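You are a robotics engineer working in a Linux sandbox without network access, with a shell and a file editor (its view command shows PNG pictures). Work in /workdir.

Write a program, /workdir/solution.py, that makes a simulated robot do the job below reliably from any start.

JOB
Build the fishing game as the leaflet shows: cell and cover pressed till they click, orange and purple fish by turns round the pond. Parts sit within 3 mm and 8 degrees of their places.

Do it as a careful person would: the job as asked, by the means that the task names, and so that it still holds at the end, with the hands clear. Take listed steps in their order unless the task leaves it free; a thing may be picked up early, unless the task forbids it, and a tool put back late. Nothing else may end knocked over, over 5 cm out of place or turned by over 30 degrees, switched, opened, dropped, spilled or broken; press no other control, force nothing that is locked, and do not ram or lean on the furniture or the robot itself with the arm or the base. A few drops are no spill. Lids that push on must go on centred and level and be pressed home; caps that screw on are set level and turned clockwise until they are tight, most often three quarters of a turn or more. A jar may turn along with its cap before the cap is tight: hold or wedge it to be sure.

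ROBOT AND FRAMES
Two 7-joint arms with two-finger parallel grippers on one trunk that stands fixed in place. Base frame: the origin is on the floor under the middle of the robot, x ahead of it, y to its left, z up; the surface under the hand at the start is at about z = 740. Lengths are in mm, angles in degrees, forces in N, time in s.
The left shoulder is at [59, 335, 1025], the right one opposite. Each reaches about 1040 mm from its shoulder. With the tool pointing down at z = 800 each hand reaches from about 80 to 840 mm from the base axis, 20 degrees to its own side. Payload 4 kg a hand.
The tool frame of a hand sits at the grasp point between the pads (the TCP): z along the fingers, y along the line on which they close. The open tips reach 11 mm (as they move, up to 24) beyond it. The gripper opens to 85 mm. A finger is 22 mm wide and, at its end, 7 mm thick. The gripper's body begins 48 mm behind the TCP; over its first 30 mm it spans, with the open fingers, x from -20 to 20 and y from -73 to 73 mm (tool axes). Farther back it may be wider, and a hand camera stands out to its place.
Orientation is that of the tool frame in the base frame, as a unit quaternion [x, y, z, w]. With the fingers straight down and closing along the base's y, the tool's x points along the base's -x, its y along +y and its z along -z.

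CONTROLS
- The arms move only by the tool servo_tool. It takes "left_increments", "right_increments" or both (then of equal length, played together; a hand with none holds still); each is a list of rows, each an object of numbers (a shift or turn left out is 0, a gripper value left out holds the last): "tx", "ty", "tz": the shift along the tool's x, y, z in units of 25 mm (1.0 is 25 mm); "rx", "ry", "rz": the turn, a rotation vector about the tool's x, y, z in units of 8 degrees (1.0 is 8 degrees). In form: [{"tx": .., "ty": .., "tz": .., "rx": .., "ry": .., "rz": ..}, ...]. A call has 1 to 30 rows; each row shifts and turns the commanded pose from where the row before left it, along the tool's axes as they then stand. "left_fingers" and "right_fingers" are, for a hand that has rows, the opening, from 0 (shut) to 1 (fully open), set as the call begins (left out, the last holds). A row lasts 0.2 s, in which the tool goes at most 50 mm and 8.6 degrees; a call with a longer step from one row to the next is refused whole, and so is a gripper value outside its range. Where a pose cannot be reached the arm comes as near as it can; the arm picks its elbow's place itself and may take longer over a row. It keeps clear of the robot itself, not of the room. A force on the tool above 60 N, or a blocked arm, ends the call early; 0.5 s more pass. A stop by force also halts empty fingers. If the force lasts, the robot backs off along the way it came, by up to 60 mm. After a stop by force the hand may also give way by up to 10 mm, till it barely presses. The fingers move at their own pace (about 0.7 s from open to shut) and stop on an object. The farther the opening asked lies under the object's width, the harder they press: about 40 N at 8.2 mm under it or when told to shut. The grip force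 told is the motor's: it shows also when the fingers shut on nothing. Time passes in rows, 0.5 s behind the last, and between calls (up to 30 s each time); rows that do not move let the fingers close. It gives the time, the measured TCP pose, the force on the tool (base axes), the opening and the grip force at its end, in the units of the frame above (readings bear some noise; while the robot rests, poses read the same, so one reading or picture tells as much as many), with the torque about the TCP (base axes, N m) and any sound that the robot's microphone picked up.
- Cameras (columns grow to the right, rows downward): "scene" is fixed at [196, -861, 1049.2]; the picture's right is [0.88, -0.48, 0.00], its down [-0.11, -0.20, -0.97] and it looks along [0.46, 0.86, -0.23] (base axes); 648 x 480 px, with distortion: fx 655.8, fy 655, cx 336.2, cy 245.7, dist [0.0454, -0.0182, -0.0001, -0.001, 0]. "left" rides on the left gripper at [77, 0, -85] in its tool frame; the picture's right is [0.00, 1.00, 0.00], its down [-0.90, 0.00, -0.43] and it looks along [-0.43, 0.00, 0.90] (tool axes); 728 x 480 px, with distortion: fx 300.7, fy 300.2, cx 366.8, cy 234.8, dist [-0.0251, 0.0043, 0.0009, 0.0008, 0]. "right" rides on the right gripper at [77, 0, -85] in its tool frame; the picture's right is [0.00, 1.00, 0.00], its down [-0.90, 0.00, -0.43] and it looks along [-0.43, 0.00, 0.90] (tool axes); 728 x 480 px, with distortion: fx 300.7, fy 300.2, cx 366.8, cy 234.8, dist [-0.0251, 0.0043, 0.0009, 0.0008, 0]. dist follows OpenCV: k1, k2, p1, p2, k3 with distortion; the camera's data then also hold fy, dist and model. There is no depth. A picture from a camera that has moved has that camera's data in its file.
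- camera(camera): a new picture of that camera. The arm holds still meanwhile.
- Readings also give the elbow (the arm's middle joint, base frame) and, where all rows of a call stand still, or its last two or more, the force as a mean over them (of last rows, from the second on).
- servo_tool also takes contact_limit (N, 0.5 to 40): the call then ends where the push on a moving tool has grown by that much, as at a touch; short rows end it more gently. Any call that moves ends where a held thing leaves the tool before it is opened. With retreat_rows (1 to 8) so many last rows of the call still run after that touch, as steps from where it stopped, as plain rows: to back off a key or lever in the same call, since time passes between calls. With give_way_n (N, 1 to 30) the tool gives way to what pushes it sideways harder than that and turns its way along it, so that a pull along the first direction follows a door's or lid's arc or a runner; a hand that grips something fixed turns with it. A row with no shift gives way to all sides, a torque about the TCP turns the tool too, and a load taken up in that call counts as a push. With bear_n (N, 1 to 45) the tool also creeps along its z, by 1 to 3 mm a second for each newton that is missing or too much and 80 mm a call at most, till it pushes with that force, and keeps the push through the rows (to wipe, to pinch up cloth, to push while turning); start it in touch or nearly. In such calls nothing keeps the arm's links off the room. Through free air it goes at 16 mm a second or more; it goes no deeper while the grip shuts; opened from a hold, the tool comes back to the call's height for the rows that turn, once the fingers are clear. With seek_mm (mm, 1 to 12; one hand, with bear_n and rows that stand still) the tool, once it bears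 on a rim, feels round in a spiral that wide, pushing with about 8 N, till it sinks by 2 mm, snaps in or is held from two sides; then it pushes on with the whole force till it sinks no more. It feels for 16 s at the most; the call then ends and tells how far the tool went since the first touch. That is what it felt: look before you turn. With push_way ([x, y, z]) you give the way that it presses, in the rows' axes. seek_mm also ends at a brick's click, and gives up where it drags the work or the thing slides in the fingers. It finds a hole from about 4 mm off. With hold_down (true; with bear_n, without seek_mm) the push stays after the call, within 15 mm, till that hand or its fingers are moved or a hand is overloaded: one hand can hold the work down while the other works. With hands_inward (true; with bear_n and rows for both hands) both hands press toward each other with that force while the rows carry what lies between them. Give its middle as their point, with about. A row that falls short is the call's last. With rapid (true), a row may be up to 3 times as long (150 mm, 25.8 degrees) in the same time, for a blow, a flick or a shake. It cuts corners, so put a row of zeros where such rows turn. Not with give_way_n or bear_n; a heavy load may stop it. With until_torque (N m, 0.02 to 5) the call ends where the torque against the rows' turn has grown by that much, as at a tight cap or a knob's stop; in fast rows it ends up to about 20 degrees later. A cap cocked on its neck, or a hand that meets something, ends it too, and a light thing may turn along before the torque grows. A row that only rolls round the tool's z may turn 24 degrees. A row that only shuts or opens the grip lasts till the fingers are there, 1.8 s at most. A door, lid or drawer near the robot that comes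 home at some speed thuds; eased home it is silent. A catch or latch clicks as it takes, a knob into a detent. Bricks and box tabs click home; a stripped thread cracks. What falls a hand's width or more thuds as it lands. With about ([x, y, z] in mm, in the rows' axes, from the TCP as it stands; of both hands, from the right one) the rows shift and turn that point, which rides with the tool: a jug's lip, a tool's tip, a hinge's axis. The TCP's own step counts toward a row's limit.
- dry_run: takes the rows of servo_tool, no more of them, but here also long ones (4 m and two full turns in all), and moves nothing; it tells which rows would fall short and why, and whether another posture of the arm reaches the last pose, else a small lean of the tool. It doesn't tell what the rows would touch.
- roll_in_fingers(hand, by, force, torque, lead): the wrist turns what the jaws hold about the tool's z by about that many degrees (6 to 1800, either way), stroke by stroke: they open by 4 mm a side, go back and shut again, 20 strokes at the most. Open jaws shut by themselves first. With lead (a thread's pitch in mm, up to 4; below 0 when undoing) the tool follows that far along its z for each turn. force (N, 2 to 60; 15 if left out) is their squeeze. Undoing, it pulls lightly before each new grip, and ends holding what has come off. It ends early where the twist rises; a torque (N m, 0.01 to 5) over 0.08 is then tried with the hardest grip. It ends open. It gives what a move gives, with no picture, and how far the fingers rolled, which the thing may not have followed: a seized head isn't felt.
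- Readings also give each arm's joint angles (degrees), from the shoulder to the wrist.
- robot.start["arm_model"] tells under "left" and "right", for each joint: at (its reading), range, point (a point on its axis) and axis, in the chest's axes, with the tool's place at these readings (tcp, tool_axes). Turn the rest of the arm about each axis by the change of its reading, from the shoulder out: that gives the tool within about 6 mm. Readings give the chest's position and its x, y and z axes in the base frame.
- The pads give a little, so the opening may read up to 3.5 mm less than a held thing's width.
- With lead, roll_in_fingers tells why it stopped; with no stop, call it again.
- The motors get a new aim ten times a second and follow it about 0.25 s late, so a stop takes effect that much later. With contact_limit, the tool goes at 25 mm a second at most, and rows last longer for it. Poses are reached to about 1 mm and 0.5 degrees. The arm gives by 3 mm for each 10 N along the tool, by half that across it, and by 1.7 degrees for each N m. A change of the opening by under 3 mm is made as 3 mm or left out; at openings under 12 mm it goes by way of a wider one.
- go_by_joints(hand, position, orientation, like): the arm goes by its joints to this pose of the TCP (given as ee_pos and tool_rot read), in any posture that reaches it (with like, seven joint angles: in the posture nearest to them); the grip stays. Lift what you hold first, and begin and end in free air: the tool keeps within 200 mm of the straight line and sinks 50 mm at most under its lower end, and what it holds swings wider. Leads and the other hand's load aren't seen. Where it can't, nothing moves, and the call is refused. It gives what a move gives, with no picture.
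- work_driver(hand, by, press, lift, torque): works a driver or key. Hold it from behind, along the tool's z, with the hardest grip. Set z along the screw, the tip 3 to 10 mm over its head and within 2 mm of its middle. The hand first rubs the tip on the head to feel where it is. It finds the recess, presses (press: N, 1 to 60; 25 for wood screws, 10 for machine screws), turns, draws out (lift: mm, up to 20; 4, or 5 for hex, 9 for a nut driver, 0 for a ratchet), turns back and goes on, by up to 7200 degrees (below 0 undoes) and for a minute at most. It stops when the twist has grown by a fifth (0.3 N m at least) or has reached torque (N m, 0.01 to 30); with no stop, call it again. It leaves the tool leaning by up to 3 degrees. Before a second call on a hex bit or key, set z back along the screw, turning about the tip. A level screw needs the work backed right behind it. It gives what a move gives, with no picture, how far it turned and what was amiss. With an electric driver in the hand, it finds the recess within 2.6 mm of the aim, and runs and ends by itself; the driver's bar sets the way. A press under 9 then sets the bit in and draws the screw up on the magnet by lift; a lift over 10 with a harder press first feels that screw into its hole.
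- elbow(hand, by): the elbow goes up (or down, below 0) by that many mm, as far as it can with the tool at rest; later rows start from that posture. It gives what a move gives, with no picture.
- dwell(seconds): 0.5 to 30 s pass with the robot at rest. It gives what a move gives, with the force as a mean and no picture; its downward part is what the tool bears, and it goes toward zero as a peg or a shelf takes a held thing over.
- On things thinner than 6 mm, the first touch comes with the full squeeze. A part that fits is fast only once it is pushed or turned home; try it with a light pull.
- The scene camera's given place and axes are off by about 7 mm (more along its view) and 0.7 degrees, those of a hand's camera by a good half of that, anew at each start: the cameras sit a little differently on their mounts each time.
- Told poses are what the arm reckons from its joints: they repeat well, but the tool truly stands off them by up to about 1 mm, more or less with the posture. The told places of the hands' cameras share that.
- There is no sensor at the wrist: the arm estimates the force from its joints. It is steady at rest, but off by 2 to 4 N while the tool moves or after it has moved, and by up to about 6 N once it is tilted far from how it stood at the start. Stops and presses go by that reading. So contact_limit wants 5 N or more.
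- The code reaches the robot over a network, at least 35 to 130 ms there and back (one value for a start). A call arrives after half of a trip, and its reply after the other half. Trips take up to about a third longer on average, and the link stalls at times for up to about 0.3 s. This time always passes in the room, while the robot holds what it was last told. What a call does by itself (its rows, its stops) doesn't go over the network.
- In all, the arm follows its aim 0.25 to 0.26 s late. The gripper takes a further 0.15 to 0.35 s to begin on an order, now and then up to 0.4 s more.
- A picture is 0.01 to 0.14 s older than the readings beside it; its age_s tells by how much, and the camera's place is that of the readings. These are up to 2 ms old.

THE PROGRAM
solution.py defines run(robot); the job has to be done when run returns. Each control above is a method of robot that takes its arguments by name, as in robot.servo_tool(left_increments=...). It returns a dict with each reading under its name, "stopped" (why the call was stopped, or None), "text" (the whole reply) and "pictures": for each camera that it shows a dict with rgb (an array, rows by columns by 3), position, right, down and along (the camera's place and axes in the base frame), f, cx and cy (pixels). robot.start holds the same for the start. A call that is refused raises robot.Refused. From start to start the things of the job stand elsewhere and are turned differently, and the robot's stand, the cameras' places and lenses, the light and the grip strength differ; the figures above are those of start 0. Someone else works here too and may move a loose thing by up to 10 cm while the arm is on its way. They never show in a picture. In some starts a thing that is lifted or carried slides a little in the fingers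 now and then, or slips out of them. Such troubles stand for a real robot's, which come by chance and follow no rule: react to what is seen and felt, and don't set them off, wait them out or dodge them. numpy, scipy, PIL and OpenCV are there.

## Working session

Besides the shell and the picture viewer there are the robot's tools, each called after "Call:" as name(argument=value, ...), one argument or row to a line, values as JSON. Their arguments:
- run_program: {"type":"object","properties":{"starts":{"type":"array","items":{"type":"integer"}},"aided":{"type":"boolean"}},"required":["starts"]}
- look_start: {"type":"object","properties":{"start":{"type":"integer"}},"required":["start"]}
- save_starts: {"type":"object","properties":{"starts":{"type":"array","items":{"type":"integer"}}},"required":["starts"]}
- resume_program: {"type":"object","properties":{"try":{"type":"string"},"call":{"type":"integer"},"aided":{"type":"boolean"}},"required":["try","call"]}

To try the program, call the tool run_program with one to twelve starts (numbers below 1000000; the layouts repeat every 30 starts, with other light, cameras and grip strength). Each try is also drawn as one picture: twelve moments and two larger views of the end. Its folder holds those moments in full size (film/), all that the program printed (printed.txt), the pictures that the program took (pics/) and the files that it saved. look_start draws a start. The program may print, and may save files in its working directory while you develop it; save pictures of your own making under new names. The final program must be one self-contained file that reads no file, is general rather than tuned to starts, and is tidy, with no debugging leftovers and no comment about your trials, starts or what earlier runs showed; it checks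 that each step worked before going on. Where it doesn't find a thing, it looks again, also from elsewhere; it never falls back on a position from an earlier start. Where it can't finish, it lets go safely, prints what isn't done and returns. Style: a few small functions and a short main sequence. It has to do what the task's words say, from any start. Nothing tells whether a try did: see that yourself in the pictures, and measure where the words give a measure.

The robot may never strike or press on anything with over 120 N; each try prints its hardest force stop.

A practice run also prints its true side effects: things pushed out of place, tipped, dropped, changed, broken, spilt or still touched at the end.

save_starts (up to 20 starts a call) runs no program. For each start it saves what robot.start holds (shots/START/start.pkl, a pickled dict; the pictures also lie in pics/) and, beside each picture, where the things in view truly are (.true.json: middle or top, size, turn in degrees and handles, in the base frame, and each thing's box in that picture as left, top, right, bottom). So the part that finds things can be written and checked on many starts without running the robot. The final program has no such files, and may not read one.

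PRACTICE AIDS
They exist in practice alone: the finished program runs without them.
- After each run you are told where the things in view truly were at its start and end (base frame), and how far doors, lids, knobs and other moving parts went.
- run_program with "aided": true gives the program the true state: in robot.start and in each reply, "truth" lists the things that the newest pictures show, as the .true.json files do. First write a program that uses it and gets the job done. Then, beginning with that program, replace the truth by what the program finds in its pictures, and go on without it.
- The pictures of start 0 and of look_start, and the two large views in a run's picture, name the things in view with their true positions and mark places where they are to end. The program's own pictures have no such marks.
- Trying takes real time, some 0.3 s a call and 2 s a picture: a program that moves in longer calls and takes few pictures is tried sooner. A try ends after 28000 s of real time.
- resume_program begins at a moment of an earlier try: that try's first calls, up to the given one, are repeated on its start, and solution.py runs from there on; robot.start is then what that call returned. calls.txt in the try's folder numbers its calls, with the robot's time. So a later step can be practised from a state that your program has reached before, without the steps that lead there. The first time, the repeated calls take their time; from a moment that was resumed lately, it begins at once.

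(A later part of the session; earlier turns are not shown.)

```bash
cd /workdir; grep -h "scan #\|^==" runs/014*/log.txt runs/013*/log.txt | awk '/^==/{p=$2; next} {sub(/ *scan #[0-9]+ /,""); print p, $0}' | grep -v "^orange\|^purple" | sort | awk '{print}' | cut -c1-150 | head -90; grep -h "no longer\|moved\b" runs/01[01]*/printed.txt | sort | uniq -c
```

```text
 [(0.88, 588, -89)]
cell [(0.77, 468, -344)]
cell [(0.79, 499, -325)]
cell [(0.82, 660, -431)]
cell [(0.82, 692, -425)]
cell [(0.83, 674, -412)]
cell [(0.86, 498, -372)]
cell [(0.87, 461, -373)]
cover [(0.12, 588, 262)]
cover [(0.13, 584, 271)]
cover [(0.14, 584, 271)]
cover [(0.14, 741, 69), (0.12, 584, 260)]
cover [(0.16, 584, 272)]
cover [(0.79, 682, -317)]
cover [(0.84, 660, -301), (0.13, 583, 271)]
cover [(0.93, 700, -327), (0.37, 755, 93)]
cover [(0.97, 652, -371)]
cover [(0.97, 690, -359)]
cover [(0.97, 735, -332)]
cover [(0.99, 678, -352)]
cover []
disc [(0.96, 584, 111)]
disc [(0.98, 575, 113)]
disc [(0.99, 503, 108)]
disc [(0.99, 509, 122)]
disc [(0.99, 546, 107)]
disc [(0.99, 579, 110)]
disc [(0.99, 588, 88)]
disc []
disc []
disc []
disc []
disc []
disc []
disc []
gear [(0.67, 460, -200), (0.28, 823, -228), (0.19, 826, -353), (0.17, 696, -53), (0.11, 688, -30), (0.1, 822, -138)]
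gear [(0.73, 632, -112)]
gear [(0.76, 443, -318), (0.27, 576, 9), (0.25, 645, -162), (0.22, 820, -244), (0.15, 611, 13)]
gear [(0.83, 421, -307), (0.31, 782, -244), (0.21, 775, 119), (0.17, 648, -148), (0.15, 788, -215), (0.1, 659, -68)]
gear [(0.87, 543, -382), (0.15, 570, 24), (0.15, 694, -448), (0.14, 636, -168), (0.13, 509, -9)]
gear [(0.88, 469, -305), (0.21, 644, -159)]
gear [(0.93, 486, -269), (0.3, 656, -156), (0.29, 799, -200), (0.24, 802, -167), (0.22, 798, -303)]
gear [(0.94, 523, -322), (0.31, 674, -135), (0.31, 815, -168), (0.2, 819, -302), (0.2, 635, -179), (0.17, 690, -98)]
gear [(0.99, 638, -120)]
motor [(0.56, 564, -173), (0.23, 783, -176), (0.13, 581, -157)]
motor [(0.64, 557, -290), (0.22, 805, -252), (0.21, 792, -161)]
motor [(0.68, 617, -305), (0.3, 798, -189), (0.28, 813, -196), (0.26, 800, -205), (0.21, 782, -177)]
motor [(0.69, 554, -284), (0.26, 803, -159), (0.23, 813, -216), (0.17, 791, -166), (0.17, 678, -315)]
motor [(0.7, 607, -255), (0.23, 507, -28), (0.21, 587, -260), (0.2, 540, -377), (0.14, 526, -137), (0.1, 584, 4)]
motor [(0.72, 534, -285), (0.23, 768, -179), (0.2, 782, -205), (0.13, 823, -192)]
motor [(0.77, 503, -278), (0.36, 798, -167), (0.16, 784, -179), (0.11, 756, -354)]
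motor [(0.77, 564, -270), (0.23, 767, -248), (0.16, 760, 93), (0.14, 716, -350)]
      1     find #16 gear 0.75 moved [ 0.32 -0.28 -0.57 -0.   -0.   -2.99] truth-est [-0.6   0.73 -0.03] yaw -91 tilt 0/0
      1     find #16 gear 0.78 moved [ 0.15  0.28 -0.35  0.   -0.   -4.15] truth-est [-0.02 -0.12 -0.57] yaw -90 tilt 0/0
      1     find #16 gear 0.81 moved [ 0.32  0.49 -0.79  0.   -0.   -5.54] truth-est [-0.28  0.83  0.62] yaw -82 tilt 0/0
      1     find #23 cell 0.89 moved [ 0.29 -0.02 -0.12 -0.    0.   -0.01] truth-est [ 0.37 -0.46 -0.39] yaw 1 tilt 0/0
      1     find #23 cell 0.91 moved [ 0.   -0.19 -0.38 -0.    0.   -0.19] truth-est [0.13 1.16 0.55] yaw 0 tilt 0/0
      1     find #23 cell 0.91 moved [ 0.18 -0.05 -0.19  0.    0.   -0.04] truth-est [ 0.42 -0.07 -0.03] yaw 1 tilt 0/0
      1     find #27 cell 0.93 moved [-0.05  0.15  0.29  0.    0.   -0.2 ] truth-est [ 0.09  0.13 -0.11] yaw 179 tilt 98/0
      1     find #3 tub 0.94 moved [-0.12 -0.1   0.06  0.   -0.01 -0.  ] truth-est [-0.17  1.78  0.18] yaw -0 tilt 0/0
      1     find #3 tub 1.00 moved [-0.04 -0.04  0.03  0.01 -0.    0.  ] truth-est [-0.43  0.79 -0.25] yaw 0 tilt 0/0
      1     find #3 tub 1.00 moved [-0.06  0.02  0.2   0.01 -0.02 -0.01] truth-est [ 0.68 -0.15 -0.41] yaw 0 tilt 0/0
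      1     find #31 cell 0.91 moved [-0.27  0.14  0.31 -0.    0.   -0.02] truth-est [ 0.34  0.96 -0.26] yaw -0 tilt 45/0
      1     find #32 disc 0.95 moved [-0.17 -0.28  0.35 -0.    0.02 -0.01] truth-est [ 0.44 -0.51 -0.98] yaw -120 tilt 0/0
      1     find #32 disc 0.98 moved [-0.01  0.03 -0.03 -0.02 -0.01 -0.01] truth-est [-0.24  0.37 -0.3 ] yaw -120 tilt 0/0
      1     find #39 cover 1.00 moved [-0.05  0.04  0.26 -0.   -0.01  0.01] truth-est [-0.39  0.49 -1.36] yaw 0 tilt 0/0
      1     find #40 cover 0.81 moved [-0.29 -0.12  0.42  0.    0.   -0.01] truth-est [-0.25 -0.29 -1.75] yaw -1 tilt 0/0
      1     find #40 disc 0.97 moved [-0.16 -0.19  0.23 -0.02  0.02  0.02] truth-est [-0.55  1.15 -0.35] yaw -120 tilt 0/0
      1     find #44 cover 1.00 moved [-0.06  0.03  0.18  0.01 -0.02  0.03] truth-est [ 0.2   0.23 -0.93] yaw 0 tilt 0/0
      1     find #47 cover 0.92 moved [-0.35 -0.26  0.74 -0.   -0.02 -0.07] truth-est [ 0.01  1.13 -0.98] yaw -0 tilt 0/0
      1     find #48 orange fish 0.79 moved [-1.78 -3.85  3.26  0.   -0.   -3.37] truth-est [ 0.15 -0.45 -0.34] yaw -132 tilt 0/0
      1     find #53 orange fish 0.83 moved [-1.51 -4.73  3.42 -0.   -0.   -6.41] truth-est [-0.36  0.12 -0.25] yaw 129 tilt 0/0
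      1     find #55 orange fish 0.83 moved [ -1.83  -4.31   3.26  -0.    -0.   -10.28] truth-est [-0.31  0.38  0.29] yaw 132 tilt 0/0
      1     find #56 orange fish 0.83 moved [-0.53 -5.44  3.04  0.   -0.    4.15] truth-est [ 0.3  -0.5  -0.15] yaw 133 tilt 0/0
      1     find #60 orange fish 0.79 moved [-1.34 -4.4   3.34  0.    0.   -0.41] truth-est [-0.24 -0.13 -0.16] yaw 179 tilt 0/0
      1     find #62 orange fish 0.81 moved [-2.5  -4.19  3.54 -0.    0.    1.79] truth-est [-0.31  0.42  0.03] yaw 164 tilt 0/0
      1     find #63 orange fish 0.80 moved [-0.68 -5.14  3.7   0.    0.    5.18] truth-est [ 0.19 -0.34 -0.83] yaw -179 tilt 0/0
      1     find #67 orange fish 0.80 moved [-1.77 -3.69  3.18 -0.   -0.   -3.75] truth-est [-0.61 -0.2   0.03] yaw -134 tilt 0/0
      1     find #69 orange fish 0.81 moved [-2.   -3.82  3.58  0.   -0.   -4.78] truth-est [-0.2   0.28  0.12] yaw -133 tilt 0/0
      1     find #70 purple fish 0.82 moved [-3.36  1.36  3.45 -0.   -0.    4.77] truth-est [ 0.26 -0.36 -0.56] yaw 148 tilt 0/0
      1     find #74 purple fish 0.85 moved [-2.89  1.09  3.21 -0.   -0.   -1.44] truth-est [-0.37  0.03  0.02] yaw 157 tilt 0/0
      1     find #76 purple fish 0.85 moved [-3.68  0.8   3.4   0.    0.   -2.74] truth-est [-0.15  0.3   0.24] yaw 165 tilt 0/0
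      1     find #77 purple fish 0.87 moved [-3.4   0.56  3.44  0.   -0.   13.71] truth-est [-0.11 -0.5  -0.59] yaw -156 tilt 0/0
      1     find #81 purple fish 0.87 moved [-2.96  0.59  3.12  0.   -0.    2.09] truth-est [-0.4   0.    0.08] yaw -149 tilt 0/0
      1     find #83 purple fish 0.89 moved [-2.81  2.19  3.29  0.   -0.   13.45] truth-est [-0.21  0.35  0.33] yaw 174 tilt 0/0
      1     find #84 purple fish 0.82 moved [-3.29  1.85  3.5   0.   -0.   -0.45] truth-est [ 0.07 -0.66 -0.59] yaw -110 tilt 0/0
      1     find #9 motor 0.83 moved [ 0.14  0.25 -0.49  0.   -0.01 -0.11] truth-est [-0.3   0.44  1.05] yaw 0 tilt 0/0
      1     find #9 motor 0.84 moved [ 0.14  0.36 -0.64 -0.   -0.01 -0.2 ] truth-est [-0.13  0.14  0.44] yaw -0 tilt 0/0
      1     find #9 motor 0.84 moved [ 0.22  0.36 -0.61 -0.   -0.01 -0.23] truth-est [-0.15  0.42  0.77] yaw -0 tilt 0/0
      1     find #90 purple fish 0.81 moved [-3.81  0.45  3.47  0.   -0.    4.65] truth-est [-0.25  0.35  0.16] yaw -96 tilt 0/0
      1     find #90 purple fish 0.88 moved [-0.66 -2.93  2.91  0.   -0.   -1.81] truth-est [-0.38 -0.04  0.26] yaw -99 tilt 0/0
      1     insert/aim/track_load #11 motor 0.93 moved [ 0.32 -0.18  0.08 -0.15 -0.08 -0.43] truth-est [-0.13 -0.62 -0.13] yaw -0 tilt 0/0
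      1     insert/aim/track_load #11 motor 0.94 moved [ 0.31  0.13  0.11 -0.01 -0.06 -0.65] truth-est [-0.28  0.26  0.19] yaw 0 tilt 0/0
      1     insert/aim/track_load #11 motor 0.95 moved [ 0.27  0.22  0.09 -0.12 -0.15  0.04] truth-est [-0.06  0.73  0.03] yaw 0 tilt 0/0
      1     insert/aim/track_load #18 gear 0.51 moved [-0.1   0.8   0.02  0.06 -0.01 -0.  ] truth-est [-0.91 -0.2   1.18] yaw -22 tilt 3/0
      1     insert/aim/track_load #18 gear 0.61 moved [-0.11  0.59  0.02  0.07 -0.01  0.  ] truth-est [-0.26 -0.7  -0.42] yaw -17 tilt 3/0
      1     insert/aim/track_load #18 gear 0.64 moved [-0.06  0.63  0.03  0.05 -0.01  0.  ] truth-est [-0.66 -0.5   0.93] yaw -1 tilt 3/0
      1     insert/aim/track_load #25 cell 0.88 moved [ 0.07 -0.02  0.05 -0.01 -0.04  0.21] truth-est [0.15 0.22 0.53] yaw -0 tilt 1/0
      1     insert/aim/track_load #25 cell 0.96 moved [-0.17 -0.11 -0.03  0.    0.11  0.05] truth-est [ 0.03 -0.79 -0.04] yaw -0 tilt 1/0
      1     insert/aim/track_load #33 cell 0.93 moved [ 0.18  0.04  0.03  0.   -0.01  0.31] truth-est [-0.24  0.03  0.62] yaw -1 tilt 43/0
      1     insert/aim/track_load #34 disc 0.95 moved [ 0.09 -0.03  0.12 -0.04  0.    0.2 ] truth-est [-0.09 -0.01 -0.2 ] yaw -0 tilt 0/0
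      1     insert/aim/track_load #34 disc 0.96 moved [ 0.26 -0.31 -0.06 -0.09  0.02 -0.04] truth-est [-0.26 -0.62 -0.77] yaw 0 tilt 0/0
      1     insert/aim/track_load #42 cover 0.99 moved [-0.01  0.09  0.03 -0.07 -0.14 -0.07] truth-est [ 0.03 -0.74 -1.79] yaw -0 tilt 1/0
      1     insert/aim/track_load #42 disc 0.96 moved [ 0.03 -0.06  0.05 -0.14 -0.03  0.07] truth-est [-0.05  0.63  0.15] yaw -60 tilt 0/0
      1     insert/aim/track_load #46 cover 1.00 moved [ 0.04 -0.16  0.04  0.06 -0.26  0.05] truth-est [-0.16 -0.28 -0.78] yaw 0 tilt 0/0
      1     insert/aim/track_load #49 cover 1.00 moved [ 0.08 -0.26  0.1   0.04 -0.27 -0.04] truth-est [ 0.14  0.48 -1.25] yaw 0 tilt 0/0
      1     insert/aim/track_load #50 orange fish 0.91 moved [ 0.38 -0.09  0.   -0.03 -0.15 -0.  ] truth-est [ 0.42  0.43 -0.06] yaw -1 tilt 0/0
      1     insert/aim/track_load #55 orange fish 0.87 moved [-0.02  0.66 -0.18  0.08 -0.01  0.01] truth-est [0.82 0.95 0.27] yaw 18 tilt 1/0
      1     insert/aim/track_load #57 orange fish 0.74 moved [ 0.01  0.1   0.08  0.07 -0.02  0.01] truth-est [-0.02  0.08  0.98] yaw 2 tilt 0/0
      1     insert/aim/track_load #58 orange fish 0.83 moved [ 0.03  0.37 -0.04  0.09 -0.02  0.01] truth-est [ 0.4  -0.21  0.79] yaw -0 tilt 0/0
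      1     insert/aim/track_load #62 orange fish 0.73 moved [ 0.37  0.25 -0.06  0.07 -0.14  0.  ] truth-est [-0.62  0.74  1.  ] yaw 1 tilt 1/0
      1     insert/aim/track_load #64 orange fish 0.74 moved [ 0.27  0.17 -0.04  0.03 -0.12  0.01] truth-est [-0.83  1.3   1.04] yaw -1 tilt 1/0
      1     insert/aim/track_load #65 orange fish 0.81 moved [ 0.42  0.39 -0.1   0.05 -0.11  0.01] truth-est [ 0.24 -0.92 -0.12] yaw 1 tilt 0/0
      1     insert/aim/track_load #69 orange fish 0.91 moved [ 0.47 -0.19 -0.02 -0.07 -0.13  0.  ] truth-est [-0.56  0.59  0.53] yaw 0 tilt 1/0
      1     insert/aim/track_load #71 orange fish 0.86 moved [ 0.13 -0.15  0.03 -0.08 -0.1  -0.  ] truth-est [-0.24  0.74  1.06] yaw -2 tilt 0/0
      1     insert/aim/track_load #72 purple fish 0.79 moved [-0.01  0.07  0.06  0.13 -0.04 -0.01] truth-est [ 0.44 -0.05 -0.04] yaw -1 tilt 0/0
      1     insert/aim/track_load #76 purple fish 0.87 moved [ 0.21  0.17  0.03  0.14 -0.09 -0.01] truth-est [0.04 0.   0.07] yaw -3 tilt 0/0
      1     insert/aim/track_load #78 purple fish 0.76 moved [ 0.25  0.35 -0.01  0.14 -0.08 -0.  ] truth-est [-0.16  0.19  0.65] yaw -1 tilt 0/0
      1     insert/aim/track_load #79 purple fish 0.90 moved [ 0.49  0.06  0.04 -0.04 -0.22  0.  ] truth-est [-0.17 -1.1  -0.53] yaw 0 tilt 0/0
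      1     insert/aim/track_load #83 purple fish 0.90 moved [ 0.43  0.03  0.05  0.   -0.21  0.  ] truth-est [-0.24  0.4   0.13] yaw -1 tilt 1/1
      1     insert/aim/track_load #85 purple fish 0.87 moved [ 0.36 -0.    0.08  0.01 -0.24 -0.  ] truth-est [0.03 0.94 1.34] yaw 0 tilt 0/0
      1     insert/aim/track_load #86 purple fish 0.77 moved [-0.1   0.29  0.09 -0.15 -0.09  0.  ] truth-est [ 0.31 -0.12  0.03] yaw 2 tilt 0/0
      1     insert/aim/track_load #92 purple fish 0.79 moved [ 0.07  0.02  0.09 -0.14 -0.13  0.  ] truth-est [0.22 0.71 0.66] yaw 2 tilt 1/0
      1     insert/aim/track_load #92 purple fish 0.97 moved [-0.18  0.49  0.08  0.16  0.07  0.  ] truth-est [0.58 0.51 0.07] yaw 1 tilt 0/0
      1     insert/aim/track_tub #11 tub 0.99 moved [-0.07 -0.15 -0.1  -0.    0.01  0.09] truth-est [ 0.67 -0.34 -0.68] yaw 0 tilt 0/0
      1     insert/aim/track_tub #11 tub 1.00 moved [ 0.05  0.11 -0.19 -0.    0.01  0.03] truth-est [-0.57  0.76 -0.25] yaw 0 tilt 0/0
      1     insert/aim/track_tub #11 tub 1.00 moved [ 0.09 -0.24  0.23 -0.    0.01  0.05] truth-est [ 0.11  1.47 -0.23] yaw -0 tilt 0/0
      1     insert/aim/track_tub #18 tub 1.00 moved [ 0.03  0.07 -0.03  0.02  0.   -0.07] truth-est [ 0.39 -0.02 -0.77] yaw 0 tilt 0/0
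      1     insert/aim/track_tub #18 tub 1.00 moved [-0.02 -0.09  0.    0.01  0.   -0.03] truth-est [-0.52  0.91 -0.37] yaw 0 tilt 0/0
      1     insert/aim/track_tub #18 tub 1.00 moved [-0.11 -0.02  0.24  0.01 -0.    0.07] truth-est [ 0.04  1.5  -0.29] yaw 0 tilt 0/0
      1     insert/aim/track_tub #25 tub 1.00 moved [-0.05 -0.09 -0.07  0.   -0.    0.04] truth-est [-0.49 -0.43 -0.71] yaw -0 tilt 0/0
      1     insert/aim/track_tub #25 tub 1.00 moved [0.04 0.09 0.25 0.01 0.   0.02] truth-est [-0.5   0.77 -0.61] yaw -0 tilt 0/0
      1     insert/aim/track_tub #33 tub 1.00 moved [ 0.03  0.04  0.31  0.   -0.   -0.24] truth-est [ 0.22  1.18 -0.25] yaw 0 tilt 0/0
      1     insert/aim/track_tub #34 tub 0.92 moved [ 0.01 -0.2  -0.13  0.01  0.01  0.21] truth-est [-0.11  0.19 -0.3 ] yaw -0 tilt 0/0
      1     insert/aim/track_tub #34 tub 0.98 moved [-0.    0.2  -0.36  0.    0.02  0.16] truth-est [-0.51 -0.06 -0.28] yaw -0 tilt 0/0
      1     insert/aim/track_tub #42 tub 0.99 moved [-0.1  -0.21  0.04  0.01  0.   -0.09] truth-est [ 0.23  1.51 -0.13] yaw 0 tilt 0/0
      1     insert/aim/track_tub #42 tub 1.00 moved [ 0.1  -0.15 -0.02  0.02  0.    0.05] truth-est [-0.45 -0.03 -0.88] yaw 0 tilt 0/0
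      1     insert/aim/track_tub #46 tub 1.00 moved [-0.15 -0.09 -0.11  0.01 -0.   -0.01] truth-est [-0.22  0.05 -0.41] yaw 0 tilt 0/0
      1     insert/aim/track_tub #49 tub 1.00 moved [-0.18 -0.16 -0.04  0.01 -0.   -0.06] truth-est [-0.02  1.26 -0.2 ] yaw 0 tilt 0/0
      1     insert/aim/track_tub #50 tub 1.00 moved [-0.09  0.04  0.1   0.    0.01  0.13] truth-est [-0.03 -0.39 -0.81] yaw -0 tilt 0/0
      1     insert/aim/track_tub #55 tub 1.00 moved [-0.14 -0.53  0.13  0.01  0.    0.01] truth-est [-0.42  0.9  -0.52] yaw -0 tilt 0/0
      1     insert/aim/track_tub #57 tub 1.00 moved [-0.08 -0.   -0.12  0.01  0.    0.05] truth-est [-0.38  1.46 -0.05] yaw 0 tilt 0/0
      1     insert/aim/track_tub #58 tub 1.00 moved [-0.26  0.23 -0.12  0.01  0.01  0.03] truth-est [-0.02 -0.4  -0.86] yaw -0 tilt 0/0
      1     insert/aim/track_tub #62 tub 1.00 moved [-0.01 -0.06 -0.01 -0.   -0.    0.07] truth-est [-0.75  0.93 -0.46] yaw -0 tilt 0/0
      1     insert/aim/track_tub #64 tub 0.99 moved [-0.2  -0.12 -0.01 -0.   -0.    0.11] truth-est [-0.51  1.31 -0.23] yaw -0 tilt 0/0
      1     insert/aim/track_tub #65 tub 1.00 moved [-0.06 -0.09 -0.1   0.   -0.    0.14] truth-est [ 0.14 -0.28 -0.93] yaw -0 tilt 0/0
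      1     insert/aim/track_tub #69 tub 1.00 moved [-0.28  0.19 -0.05 -0.01  0.01  0.05] truth-est [-0.85  0.82 -0.47] yaw -0 tilt 0/0
      1     insert/aim/track_tub #71 tub 1.00 moved [-0.22  0.4   0.13 -0.01  0.   -0.05] truth-est [-0.75  1.05 -0.35] yaw 0 tilt 0/0
      1     insert/aim/track_tub #72 tub 1.00 moved [-0.35 -0.39 -0.03 -0.01  0.    0.09] truth-est [ 0.29 -0.42 -0.74] yaw -0 tilt 0/0
      1     insert/aim/track_tub #76 tub 1.00 moved [-0.09 -0.02  0.34  0.   -0.   -0.04] truth-est [-0.66  0.73 -0.67] yaw -0 tilt 0/0
      1     insert/aim/track_tub #78 tub 1.00 moved [-0.14  0.48  0.11  0.    0.    0.1 ] truth-est [-0.84  1.09 -0.42] yaw 0 tilt 0/0
      1     insert/aim/track_tub #79 tub 1.00 moved [ 0.22 -0.13  0.12 -0.    0.   -1.38] truth-est [ 0.73 -0.15 -0.94] yaw 1 tilt 0/0
      1     insert/aim/track_tub #83 tub 1.00 moved [-0.18 -0.21 -0.   -0.01  0.   -0.01] truth-est [-0.73  0.63 -0.47] yaw -0 tilt 0/0
      1     insert/aim/track_tub #85 tub 1.00 moved [-0.3   0.08  0.04  0.01  0.    0.  ] truth-est [-0.56  1.19 -0.34] yaw 0 tilt 0/0
      1     insert/aim/track_tub #86 tub 1.00 moved [-0.12 -0.18  0.11 -0.   -0.    0.  ] truth-est [ 0.05 -0.34 -0.95] yaw -0 tilt 0/0
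      1     insert/aim/track_tub #92 tub 1.00 moved [ 0.11 -0.07  0.13  0.01 -0.01  0.13] truth-est [-0.61  0.86 -0.52] yaw -0 tilt 0/0
      1     insert/aim/track_tub #92 tub 1.00 moved [ 0.36  0.05  0.09 -0.   -0.    0.02] truth-est [-0.9   1.49 -0.32] yaw 0 tilt 0/0
      1     inspect #13 motor 0.76 moved [-0.38 -0.18 -0.41 -0.16 -0.92  0.15] truth-est [-0.62  0.56 -0.66] yaw 0 tilt 0/1
      1     inspect #13 motor 0.83 moved [ 0.31  0.15 -0.92  0.7  -0.98  0.5 ] truth-est [ 0.12  0.23 -0.57] yaw -0 tilt 0/1
      1     inspect #13 motor 0.87 moved [ 0.19  0.13 -0.85 -0.16 -1.01  0.62] truth-est [-0.59  1.34  0.09] yaw -1 tilt 0/1
      1     inspect #13 tub 0.93 moved [ 0.16  0.16 -0.19 -0.   -0.02 -0.24] truth-est [ 0.02  1.6  -0.05] yaw 0 tilt 0/0
      1     inspect #13 tub 0.97 moved [ 0.18  0.12  0.1   0.01 -0.03 -0.1 ] truth-est [-0.63  0.93 -0.37] yaw 0 tilt 0/0
      1     inspect #13 tub 0.99 moved [ 0.3   0.3   0.13  0.01  0.01 -0.13] truth-est [ 0.43 -0.05 -0.8 ] yaw 0 tilt 0/0
      1     inspect #20 gear 0.74 moved [-0.17  0.16 -0.58  1.79  0.89 -0.  ] truth-est [0.25 0.72 0.63] yaw -22 tilt 0/2
      1     inspect #20 gear 0.78 moved [-0.05  0.56 -0.32  1.82  0.4   0.  ] truth-est [ 0.02 -0.46 -0.49] yaw -16 tilt 0/2
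      1     inspect #20 gear 0.78 moved [-0.3   0.12 -0.28  1.41  0.98  0.  ] truth-est [ 0.13  0.5  -0.12] yaw -1 tilt 0/2
      1     inspect #20 tub 0.93 moved [ 0.56 -0.19 -0.35 -0.    0.   -0.21] truth-est [0.15 1.12 0.06] yaw 0 tilt 0/0
      1     inspect #20 tub 0.96 moved [ 0.63  0.06 -0.02 -0.   -0.04 -0.26] truth-est [-0.56 -0.39 -0.78] yaw -0 tilt 0/0
      1     inspect #20 tub 0.99 moved [ 0.82  0.09 -0.02  0.   -0.02 -0.37] truth-est [-0.4   0.72 -0.36] yaw -0 tilt 0/0
      1     inspect #28 cell 0.86 moved [ 0.08  0.06 -0.35  0.37  0.5  -0.29] truth-est [ 0.06 -0.25 -0.35] yaw 0 tilt 2/1
      1     inspect #28 cell 0.91 moved [ 0.12 -0.04 -0.48  0.21  0.21 -0.96] truth-est [0.23 0.32 0.02] yaw -0 tilt 3/0
      1     inspect #28 tub 0.99 moved [-0.14 -0.03 -0.26 -0.01  0.04  0.09] truth-est [-0.2   0.18 -0.44] yaw 0 tilt 0/0
      1     inspect #28 tub 1.00 moved [ 0.05 -0.16 -0.36 -0.02  0.01  0.13] truth-est [-0.24 -0.05 -0.65] yaw -0 tilt 0/0
      1     inspect #36 cell 0.88 moved [-0.39 -0.02 -0.21  0.41  0.18 -0.76] truth-est [0.5  0.88 0.16] yaw -0 tilt 35/0
      1     inspect #36 disc 0.97 moved [-0.06 -0.08 -0.19  0.07  0.02  0.62] truth-est [ 0.01 -0.16 -0.91] yaw -0 tilt 0/0
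      1     inspect #36 disc 0.98 moved [-0.29 -0.32 -0.45  0.16  0.06 -0.12] truth-est [-0.52 -0.08 -0.26] yaw 0 tilt 0/0
      1     inspect #36 tub 0.93 moved [ 0.09 -0.08 -0.17 -0.    0.05  0.31] truth-est [-0.05  1.53 -0.08] yaw 0 tilt 0/0
      1     inspect #36 tub 1.00 moved [ 0.01  0.33  0.22 -0.    0.01 -0.25] truth-est [-0.31  0.21 -0.51] yaw 0 tilt 0/0
      1     inspect #36 tub 1.00 moved [-0.08  0.24  0.63 -0.    0.01 -0.32] truth-est [-0.58 -0.14 -0.9 ] yaw 0 tilt 0/0
      1     inspect #44 disc 0.97 moved [ 0.42 -0.2  -0.27  0.12 -0.12  0.03] truth-est [ 0.04  0.27 -0.19] yaw -60 tilt 0/0
      1     inspect #44 tub 0.99 moved [ 0.02  0.52  0.11 -0.    0.01 -0.04] truth-est [-0.26  1.38 -0.24] yaw 0 tilt 0/0
      1     inspect #45 cover 0.86 moved [-0.02 -0.18 -0.04 -0.06 -0.49 -0.03] truth-est [ 0.47 -0.88 -1.8 ] yaw -0 tilt 0/1
      1     inspect #45 tub 0.98 moved [-0.51  0.34 -0.28 -0.   -0.03  0.1 ] truth-est [ 0.08 -0.29 -0.72] yaw -0 tilt 0/0
      1     inspect #49 cover 1.00 moved [ 0.05 -0.29  0.01 -0.07 -0.73 -0.06] truth-est [-0.45  0.56 -1.51] yaw 0 tilt 0/1
      1     inspect #49 tub 0.99 moved [ 0.07  0.51 -0.24  0.   -0.01  0.08] truth-est [-0.94  1.05 -0.39] yaw -0 tilt 0/0
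      1     inspect #52 cover 0.82 moved [-0.15 -0.01 -0.11 -0.16 -0.42  0.04] truth-est [-0.06  0.5  -1.14] yaw 0 tilt 0/0
      1     inspect #52 orange fish 0.97 moved [-1.24  0.01 -0.31 -0.26  0.25 -0.  ] truth-est [ 0.47 -0.33 -0.58] yaw -0 tilt 0/0
      1     inspect #52 tub 1.00 moved [ 0.03  0.1  -0.08 -0.02 -0.02  0.08] truth-est [-0.38  1.54 -0.17] yaw 0 tilt 0/0
      1     inspect #52 tub 1.00 moved [ 0.25 -0.16  0.18 -0.    0.   -0.17] truth-est [ 0.21 -0.13 -0.99] yaw -0 tilt 0/0
      1     inspect #57 orange fish 1.00 moved [-0.03 -0.65 -0.24  0.06 -0.2  -0.  ] truth-est [ 0.08  0.79 -0.07] yaw 18 tilt 0/0
      1     inspect #57 tub 1.00 moved [ 0.03  0.33 -0.04  0.01  0.01  0.03] truth-est [-0.76  0.94 -0.48] yaw -0 tilt 0/0
      1     inspect #59 orange fish 0.98 moved [-0.42  0.15 -0.17  0.36 -0.27  0.  ] truth-est [0.13 0.87 0.03] yaw 2 tilt 0/0
      1     inspect #59 tub 1.00 moved [ 0.1   0.28  0.18 -0.01 -0.   -0.08] truth-est [-0.64  1.48 -0.24] yaw 0 tilt 0/0
      1     inspect #60 orange fish 0.97 moved [ 1.05 -0.36 -0.33  0.08  0.34 -0.  ] truth-est [-0.22  0.04 -0.57] yaw 1 tilt 0/0
      1     inspect #60 tub 1.00 moved [ 0.17 -0.16  0.18 -0.03  0.    0.  ] truth-est [ 0.12 -0.22 -1.03] yaw -0 tilt 0/0
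      1     inspect #64 orange fish 0.94 moved [-1.22  0.29 -0.41 -0.18  0.7   0.  ] truth-est [-0.74  0.06 -0.01] yaw 1 tilt 0/1
      1     inspect #64 tub 1.00 moved [ 0.16 -0.08  0.07  0.    0.02 -0.06] truth-est [-0.63  1.09 -0.52] yaw -0 tilt 0/0
      1     inspect #66 orange fish 1.00 moved [-1.22 -0.15 -0.15 -0.2   0.16 -0.  ] truth-est [-0.3   0.61  0.03] yaw -1 tilt 0/0
      1     inspect #66 tub 1.00 moved [ 0.05 -0.02 -0.01  0.01 -0.01 -0.11] truth-est [-0.46  1.37 -0.22] yaw 0 tilt 0/0
      1     inspect #67 orange fish 1.00 moved [-0.94 -0.59 -0.15  0.03  0.16  0.  ] truth-est [ 0.06 -0.04 -0.57] yaw 1 tilt 0/0
      1     inspect #67 tub 1.00 moved [ 0.2   0.29 -0.16  0.02  0.   -0.17] truth-est [-0.07 -0.09 -0.77] yaw -0 tilt 0/0
      1     inspect #71 orange fish 1.00 moved [-0.02 -0.33 -0.26  0.07  0.22 -0.  ] truth-est [-0.85 -0.26 -0.06] yaw -0 tilt 0/0
      1     inspect #71 tub 1.00 moved [ 0.   -0.12 -0.14  0.02 -0.01 -0.06] truth-est [-0.7   0.82 -0.33] yaw -0 tilt 0/0
      1     inspect #73 orange fish 1.00 moved [-0.08  0.12 -0.17 -0.31  0.82  0.  ] truth-est [ 0.29  1.   -0.04] yaw -2 tilt 0/1
      1     inspect #73 tub 0.96 moved [ 0.22 -0.43 -0.04  0.01 -0.01 -0.05] truth-est [-0.38  1.39 -0.31] yaw 0 tilt 0/0
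      1     inspect #74 purple fish 0.94 moved [-0.76 -0.94 -0.66  0.33  0.48 -0.  ] truth-est [-0.59 -0.58 -0.  ] yaw -1 tilt 0/1
      1     inspect #74 tub 0.99 moved [ 0.03  0.43  0.07  0.02 -0.   -0.07] truth-est [-0.1  -0.41 -0.82] yaw -0 tilt 0/0
      1     inspect #78 purple fish 1.00 moved [-0.74 -0.62 -0.44 -0.12  0.85  0.  ] truth-est [-1.13  0.45  0.14] yaw -3 tilt 0/1
      1     inspect #78 tub 1.00 moved [ 0.08  0.25 -0.19  0.01  0.01  0.08] truth-est [-0.94  0.82 -0.48] yaw -0 tilt 0/0
      1     inspect #80 purple fish 1.00 moved [-0.06 -1.28 -0.4  -0.13 -0.03 -0.  ] truth-est [0.04 0.79 0.19] yaw -1 tilt 0/0
      1     inspect #80 tub 1.00 moved [ 0.3  -0.41 -0.12 -0.01  0.    0.07] truth-est [-0.57  1.5  -0.3 ] yaw 0 tilt 0/0
      1     inspect #81 purple fish 1.00 moved [-0.81 -1.9  -0.34 -0.46 -0.03  0.  ] truth-est [ 0.04 -0.39 -0.42] yaw -1 tilt 0/1
      1     inspect #81 tub 0.98 moved [-0.04  0.13 -0.09  0.    0.01  1.42] truth-est [-0.14 -0.23 -0.84] yaw -0 tilt 0/0
      1     inspect #85 purple fish 0.97 moved [-0.02  0.81 -0.43  0.25 -0.64  0.  ] truth-est [-0.07 -0.32  0.05] yaw -1 tilt 0/1
      1     inspect #85 tub 1.00 moved [ 0.12 -0.07 -0.08  0.01  0.01 -0.06] truth-est [-0.62  0.75 -0.39] yaw -0 tilt 0/0
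      1     inspect #87 purple fish 0.91 moved [-0.62  0.96 -0.4   0.21  0.26 -0.  ] truth-est [-0.05  0.46  0.3 ] yaw 0 tilt 0/0
      1     inspect #87 tub 1.00 moved [ 0.03  0.2  -0.12  0.01 -0.01 -0.07] truth-est [-0.73  1.16 -0.22] yaw 0 tilt 0/0
      1     inspect #88 purple fish 0.95 moved [ 0.12  0.54 -0.47  0.27 -0.43  0.  ] truth-est [ 0.24 -0.91 -0.25] yaw 2 tilt 0/1
      1     inspect #88 tub 1.00 moved [-0.13  0.   -0.2   0.01 -0.01 -0.04] truth-est [ 0.08 -0.47 -0.75] yaw -0 tilt 0/0
      1     inspect #94 purple fish 0.92 moved [ 0.86 -0.33 -0.31  0.19 -0.21  0.  ] truth-est [0.01 0.6  0.13] yaw 2 tilt 0/0
      1     inspect #94 purple fish 1.00 moved [ 0.97 -0.79 -0.48 -0.72 -0.55 -0.  ] truth-est [-0.44  0.15  0.05] yaw 1 tilt 0/1
      1     inspect #94 tub 1.00 moved [ 0.1   0.07 -0.04 -0.    0.01 -0.06] truth-est [-0.64  0.96 -0.48] yaw -0 tilt 0/0
      1     inspect #94 tub 1.00 moved [-0.12 -0.42 -0.07  0.01 -0.02  0.13] truth-est [-0.53  1.48 -0.26] yaw -0 tilt 0/0
      1     pick #10 motor 0.88 moved [ 0.12  0.18  0.01 -0.   -0.    0.39] truth-est [-0.29  0.18  0.76] yaw -1 tilt 0/0
      1     pick #10 motor 0.88 moved [ 0.13  0.1   0.03 -0.01 -0.   -0.13] truth-est [-0.44  0.36  1.02] yaw 0 tilt 0/0
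      1     pick #10 motor 0.90 moved [ 0.02  0.26  0.03 -0.   -0.    0.18] truth-est [-0.21 -0.14  0.41] yaw -0 tilt 0/0
      1     pick #17 gear 0.65 moved [ 0.08 -0.29  0.01  0.    0.   -0.  ] truth-est [-0.31  0.81 -0.04] yaw -1 tilt 0/0
      1     pick #17 gear 0.69 moved [-0.08  0.18  0.02  0.    0.   -0.  ] truth-est [-0.42  0.7   0.6 ] yaw -22 tilt 0/0
      1     pick #17 gear 0.73 moved [-0.21  0.01  0.02  0.    0.    0.  ] truth-est [-0.   -0.32 -0.59] yaw -15 tilt 0/0
      1     pick #24 cell 0.90 moved [ 0.03  0.13 -0.02  0.    0.    0.28] truth-est [ 0.3  -0.57 -0.37] yaw 0 tilt 0/0
      1     pick #24 cell 0.90 moved [ 0.16 -0.07 -0.01  0.    0.   -0.07] truth-est [-0.05  1.19  0.56] yaw 0 tilt 0/0
      1     pick #24 cell 0.91 moved [-0.11  0.09 -0.01  0.    0.    0.24] truth-est [ 0.5  -0.2  -0.02] yaw 1 tilt 0/0
      1     pick #28 cell 0.00 moved [-0. -0.  0. -0.  0.  0.] truth-est [ -4.91 -57.87  -0.11] yaw -17 tilt 45/0
      1     pick #32 cell 0.90 moved [-0.15  0.21 -0.02 -0.    0.   -0.07] truth-est [ 0.47  0.74 -0.24] yaw -0 tilt 45/0
      1     pick #33 disc 0.98 moved [-0.06 -0.25  0.08  0.01 -0.01 -0.02] truth-est [ 0.02  0.39 -0.38] yaw -0 tilt 0/0
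      1     pick #33 disc 0.99 moved [-0.15  0.   -0.06  0.01 -0.   -0.03] truth-est [ 0.47 -0.66 -0.92] yaw -0 tilt 0/0
      1     pick #40 cover 0.02 moved [ 0.    1.26 -0.   -0.    0.   -0.28] truth-est [ 50.41 -65.14  -1.36] yaw 2 tilt 0/0
      1     pick #41 cover 1.00 moved [ 0.1   0.08  0.01  0.   -0.01 -0.01] truth-est [-0.37 -0.23 -1.76] yaw -1 tilt 0/0
      1     pick #41 disc 0.98 moved [ 0.04  0.07 -0.05 -0.01 -0.01  0.01] truth-est [-0.62  1.11 -0.3 ] yaw -60 tilt 0/0
      1     pick #45 cover 1.00 moved [-0.24 -0.21  0.11  0.01 -0.01 -0.  ] truth-est [ 0.33 -0.05 -1.05] yaw 0 tilt 0/0
      1     pick #48 cover 1.00 moved [-0.25 -0.09  0.07 -0.   -0.01  0.03] truth-est [ 0.07  0.87 -1.05] yaw -0 tilt 0/0
      1     pick #49 orange fish 0.81 moved [-0.06 -0.03  0.02 -0.    0.   -0.  ] truth-est [ 0.13 -0.51 -0.37] yaw -0 tilt 0/0
      1     pick #54 orange fish 0.80 moved [ 0.07 -0.01  0.02 -0.    0.   -0.  ] truth-est [-0.33  0.06 -0.27] yaw 1 tilt 0/0
      1     pick #56 orange fish 0.78 moved [ 0.07 -0.21  0.04 -0.    0.    0.  ] truth-est [-0.43  0.19  0.25] yaw 2 tilt 0/0
      1     pick #57 orange fish 0.79 moved [-0.08 -0.56  0.04  0.    0.   -0.  ] truth-est [-0.18 -0.79 -0.18] yaw 1 tilt 0/0
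      1     pick #61 orange fish 0.83 moved [0.07 0.17 0.02 0.   0.   0.  ] truth-est [-0.18  0.04 -0.18] yaw 1 tilt 0/0
      1     pick #63 orange fish 0.82 moved [ 0.44 -0.02  0.03  0.   -0.    0.  ] truth-est [ 0.13  0.38 -0.  ] yaw 2 tilt 0/0
      1     pick #64 orange fish 0.86 moved [ 0.22  0.15  0.02  0.    0.   -0.  ] truth-est [ 0.42 -0.19 -0.84] yaw 1 tilt 0/0
      1     pick #68 orange fish 0.81 moved [ 0.21 -0.05  0.02 -0.   -0.    0.  ] truth-est [-0.44 -0.07  0.01] yaw -0 tilt 0/0
      1     pick #70 orange fish 0.88 moved [ 0.19 -0.28  0.02 -0.    0.   -0.  ] truth-est [0.14 0.25 0.1 ] yaw -1 tilt 0/0
      1     pick #71 purple fish 0.91 moved [ 0.   -0.05  0.   -0.   -0.   -0.  ] truth-est [ 0.24 -0.41 -0.56] yaw -2 tilt 0/0
      1     pick #75 purple fish 0.91 moved [ 0.22  0.1  -0.   -0.    0.    0.  ] truth-est [-0.13  0.04  0.02] yaw -3 tilt 0/0
      1     pick #77 purple fish 0.92 moved [-0.21 -0.1  -0.01 -0.    0.    0.  ] truth-est [-0.38  0.3   0.25] yaw -1 tilt 0/0
      1     pick #78 purple fish 0.89 moved [ 0.47 -0.03  0.   -0.    0.    0.  ] truth-est [ 0.33 -0.33 -0.59] yaw 0 tilt 0/0
      1     pick #82 purple fish 0.96 moved [ 0.09 -0.22  0.01 -0.    0.    0.  ] truth-est [-0.23 -0.16  0.08] yaw -1 tilt 0/0
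      1     pick #84 purple fish 0.90 moved [-0.09 -0.2   0.01 -0.    0.   -0.  ] truth-est [-0.21  0.13  0.32] yaw 0 tilt 0/0
      1     pick #85 purple fish 1.00 moved [ 0.24  0.05 -0.01  0.    0.   -0.  ] truth-est [ 0.1  -0.41 -0.58] yaw 2 tilt 0/0
      1     pick #91 purple fish 0.97 moved [ 0.04 -0.23  0.02  0.    0.    0.  ] truth-est [-0.14 -0.06  0.24] yaw 1 tilt 0/0
      1     pick #91 purple fish 1.00 moved [-0.08 -0.12  0.    0.    0.    0.  ] truth-est [-0.16  0.24  0.16] yaw 2 tilt 0/0
      1     press/track_tub #26 tub 1.00 moved [ 0.32 -0.4   0.32  0.01  0.01  0.43] truth-est [-0.32 -0.11 -1.02] yaw 0 tilt 0/0
      1     press/track_tub #26 tub 1.00 moved [ 0.56 -0.62  0.1   0.   -0.    0.6 ] truth-est [-0.18  0.31 -0.71] yaw 0 tilt 0/0
      1     press/track_tub #34 tub 1.00 moved [ 0.32  0.    0.03 -0.01 -0.01  0.13] truth-est [ 0.06  1.46 -0.28] yaw 0 tilt 0/0
      1     press/track_tub #43 tub 0.82 moved [0.29 0.06 0.1  0.02 0.   0.07] truth-est [ 0.44  0.25 -0.98] yaw 0 tilt 0/0
      1     press/track_tub #47 tub 0.83 moved [-0.08  0.16  0.21  0.02  0.    0.03] truth-est [-0.4   0.98 -0.62] yaw 0 tilt 0/0
      1     press/track_tub #50 tub 0.83 moved [ 0.35  0.1   0.04  0.02 -0.    0.03] truth-est [-0.23  1.56 -0.25] yaw 0 tilt 0/0
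      1 Refused: it found no way there; nothing moved
      1 Trouble: the cell is no longer where it was
      1 Trouble: the cover is no longer where it was
      1 Trouble: the motor is no longer where it was
```

```bash
cd /workdir; grep -h "scan #\|^==" runs/014_start1[567]/log.txt runs/013*/log.txt | awk '/^==/{p=$2; next} {sub(/ *scan #[0-9]+ /,""); print p, $0}' | grep "^orange\|^purple" | cut -c1-130 | head -40
```

```text
orange [(0.36, 742, 112)]
orange [(0.41, 740, 67), (0.16, 734, 104)]
orange [(0.42, 741, 67), (0.35, 734, 59)]
purple []
purple [(0.75, 734, 9), (0.7, 734, -35), (0.57, 735, -79)]
purple [(0.69, 734, -35), (0.55, 735, -80)]
purple [(0.54, 734, -80)]
purple [(0.98, 586, -86)]
orange [(0.68, 734, 98), (0.64, 734, 143), (0.63, 733, 54)]
orange [(0.69, 734, 98), (0.67, 733, 53)]
orange [(0.63, 734, 54)]
purple [(0.67, 733, 8), (0.67, 733, -35), (0.54, 734, -80)]
purple [(0.62, 733, -35), (0.59, 734, -80)]
purple [(0.56, 734, -80)]
purple [(0.93, 570, -74)]
orange [(0.13, 722, 44)]
orange []
orange [(0.74, 734, 97), (0.68, 734, 142)]
orange [(0.79, 734, 98)]
purple [(0.79, 734, 8), (0.69, 734, -36)]
purple [(0.72, 734, -36)]
purple []
purple []
purple [(0.61, 737, -79)]
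purple [(0.98, 594, -85)]
orange []
orange [(0.81, 733, 98), (0.77, 733, 54), (0.69, 733, 143)]
orange [(0.78, 733, 54), (0.42, 739, 97)]
orange [(0.17, 722, 43)]
purple [(0.77, 734, 8), (0.67, 733, -35)]
purple [(0.78, 734, 8)]
purple []
purple []
purple [(0.63, 737, -78)]
purple [(0.47, 751, -131)]
purple [(0.34, 716, -149)]
```

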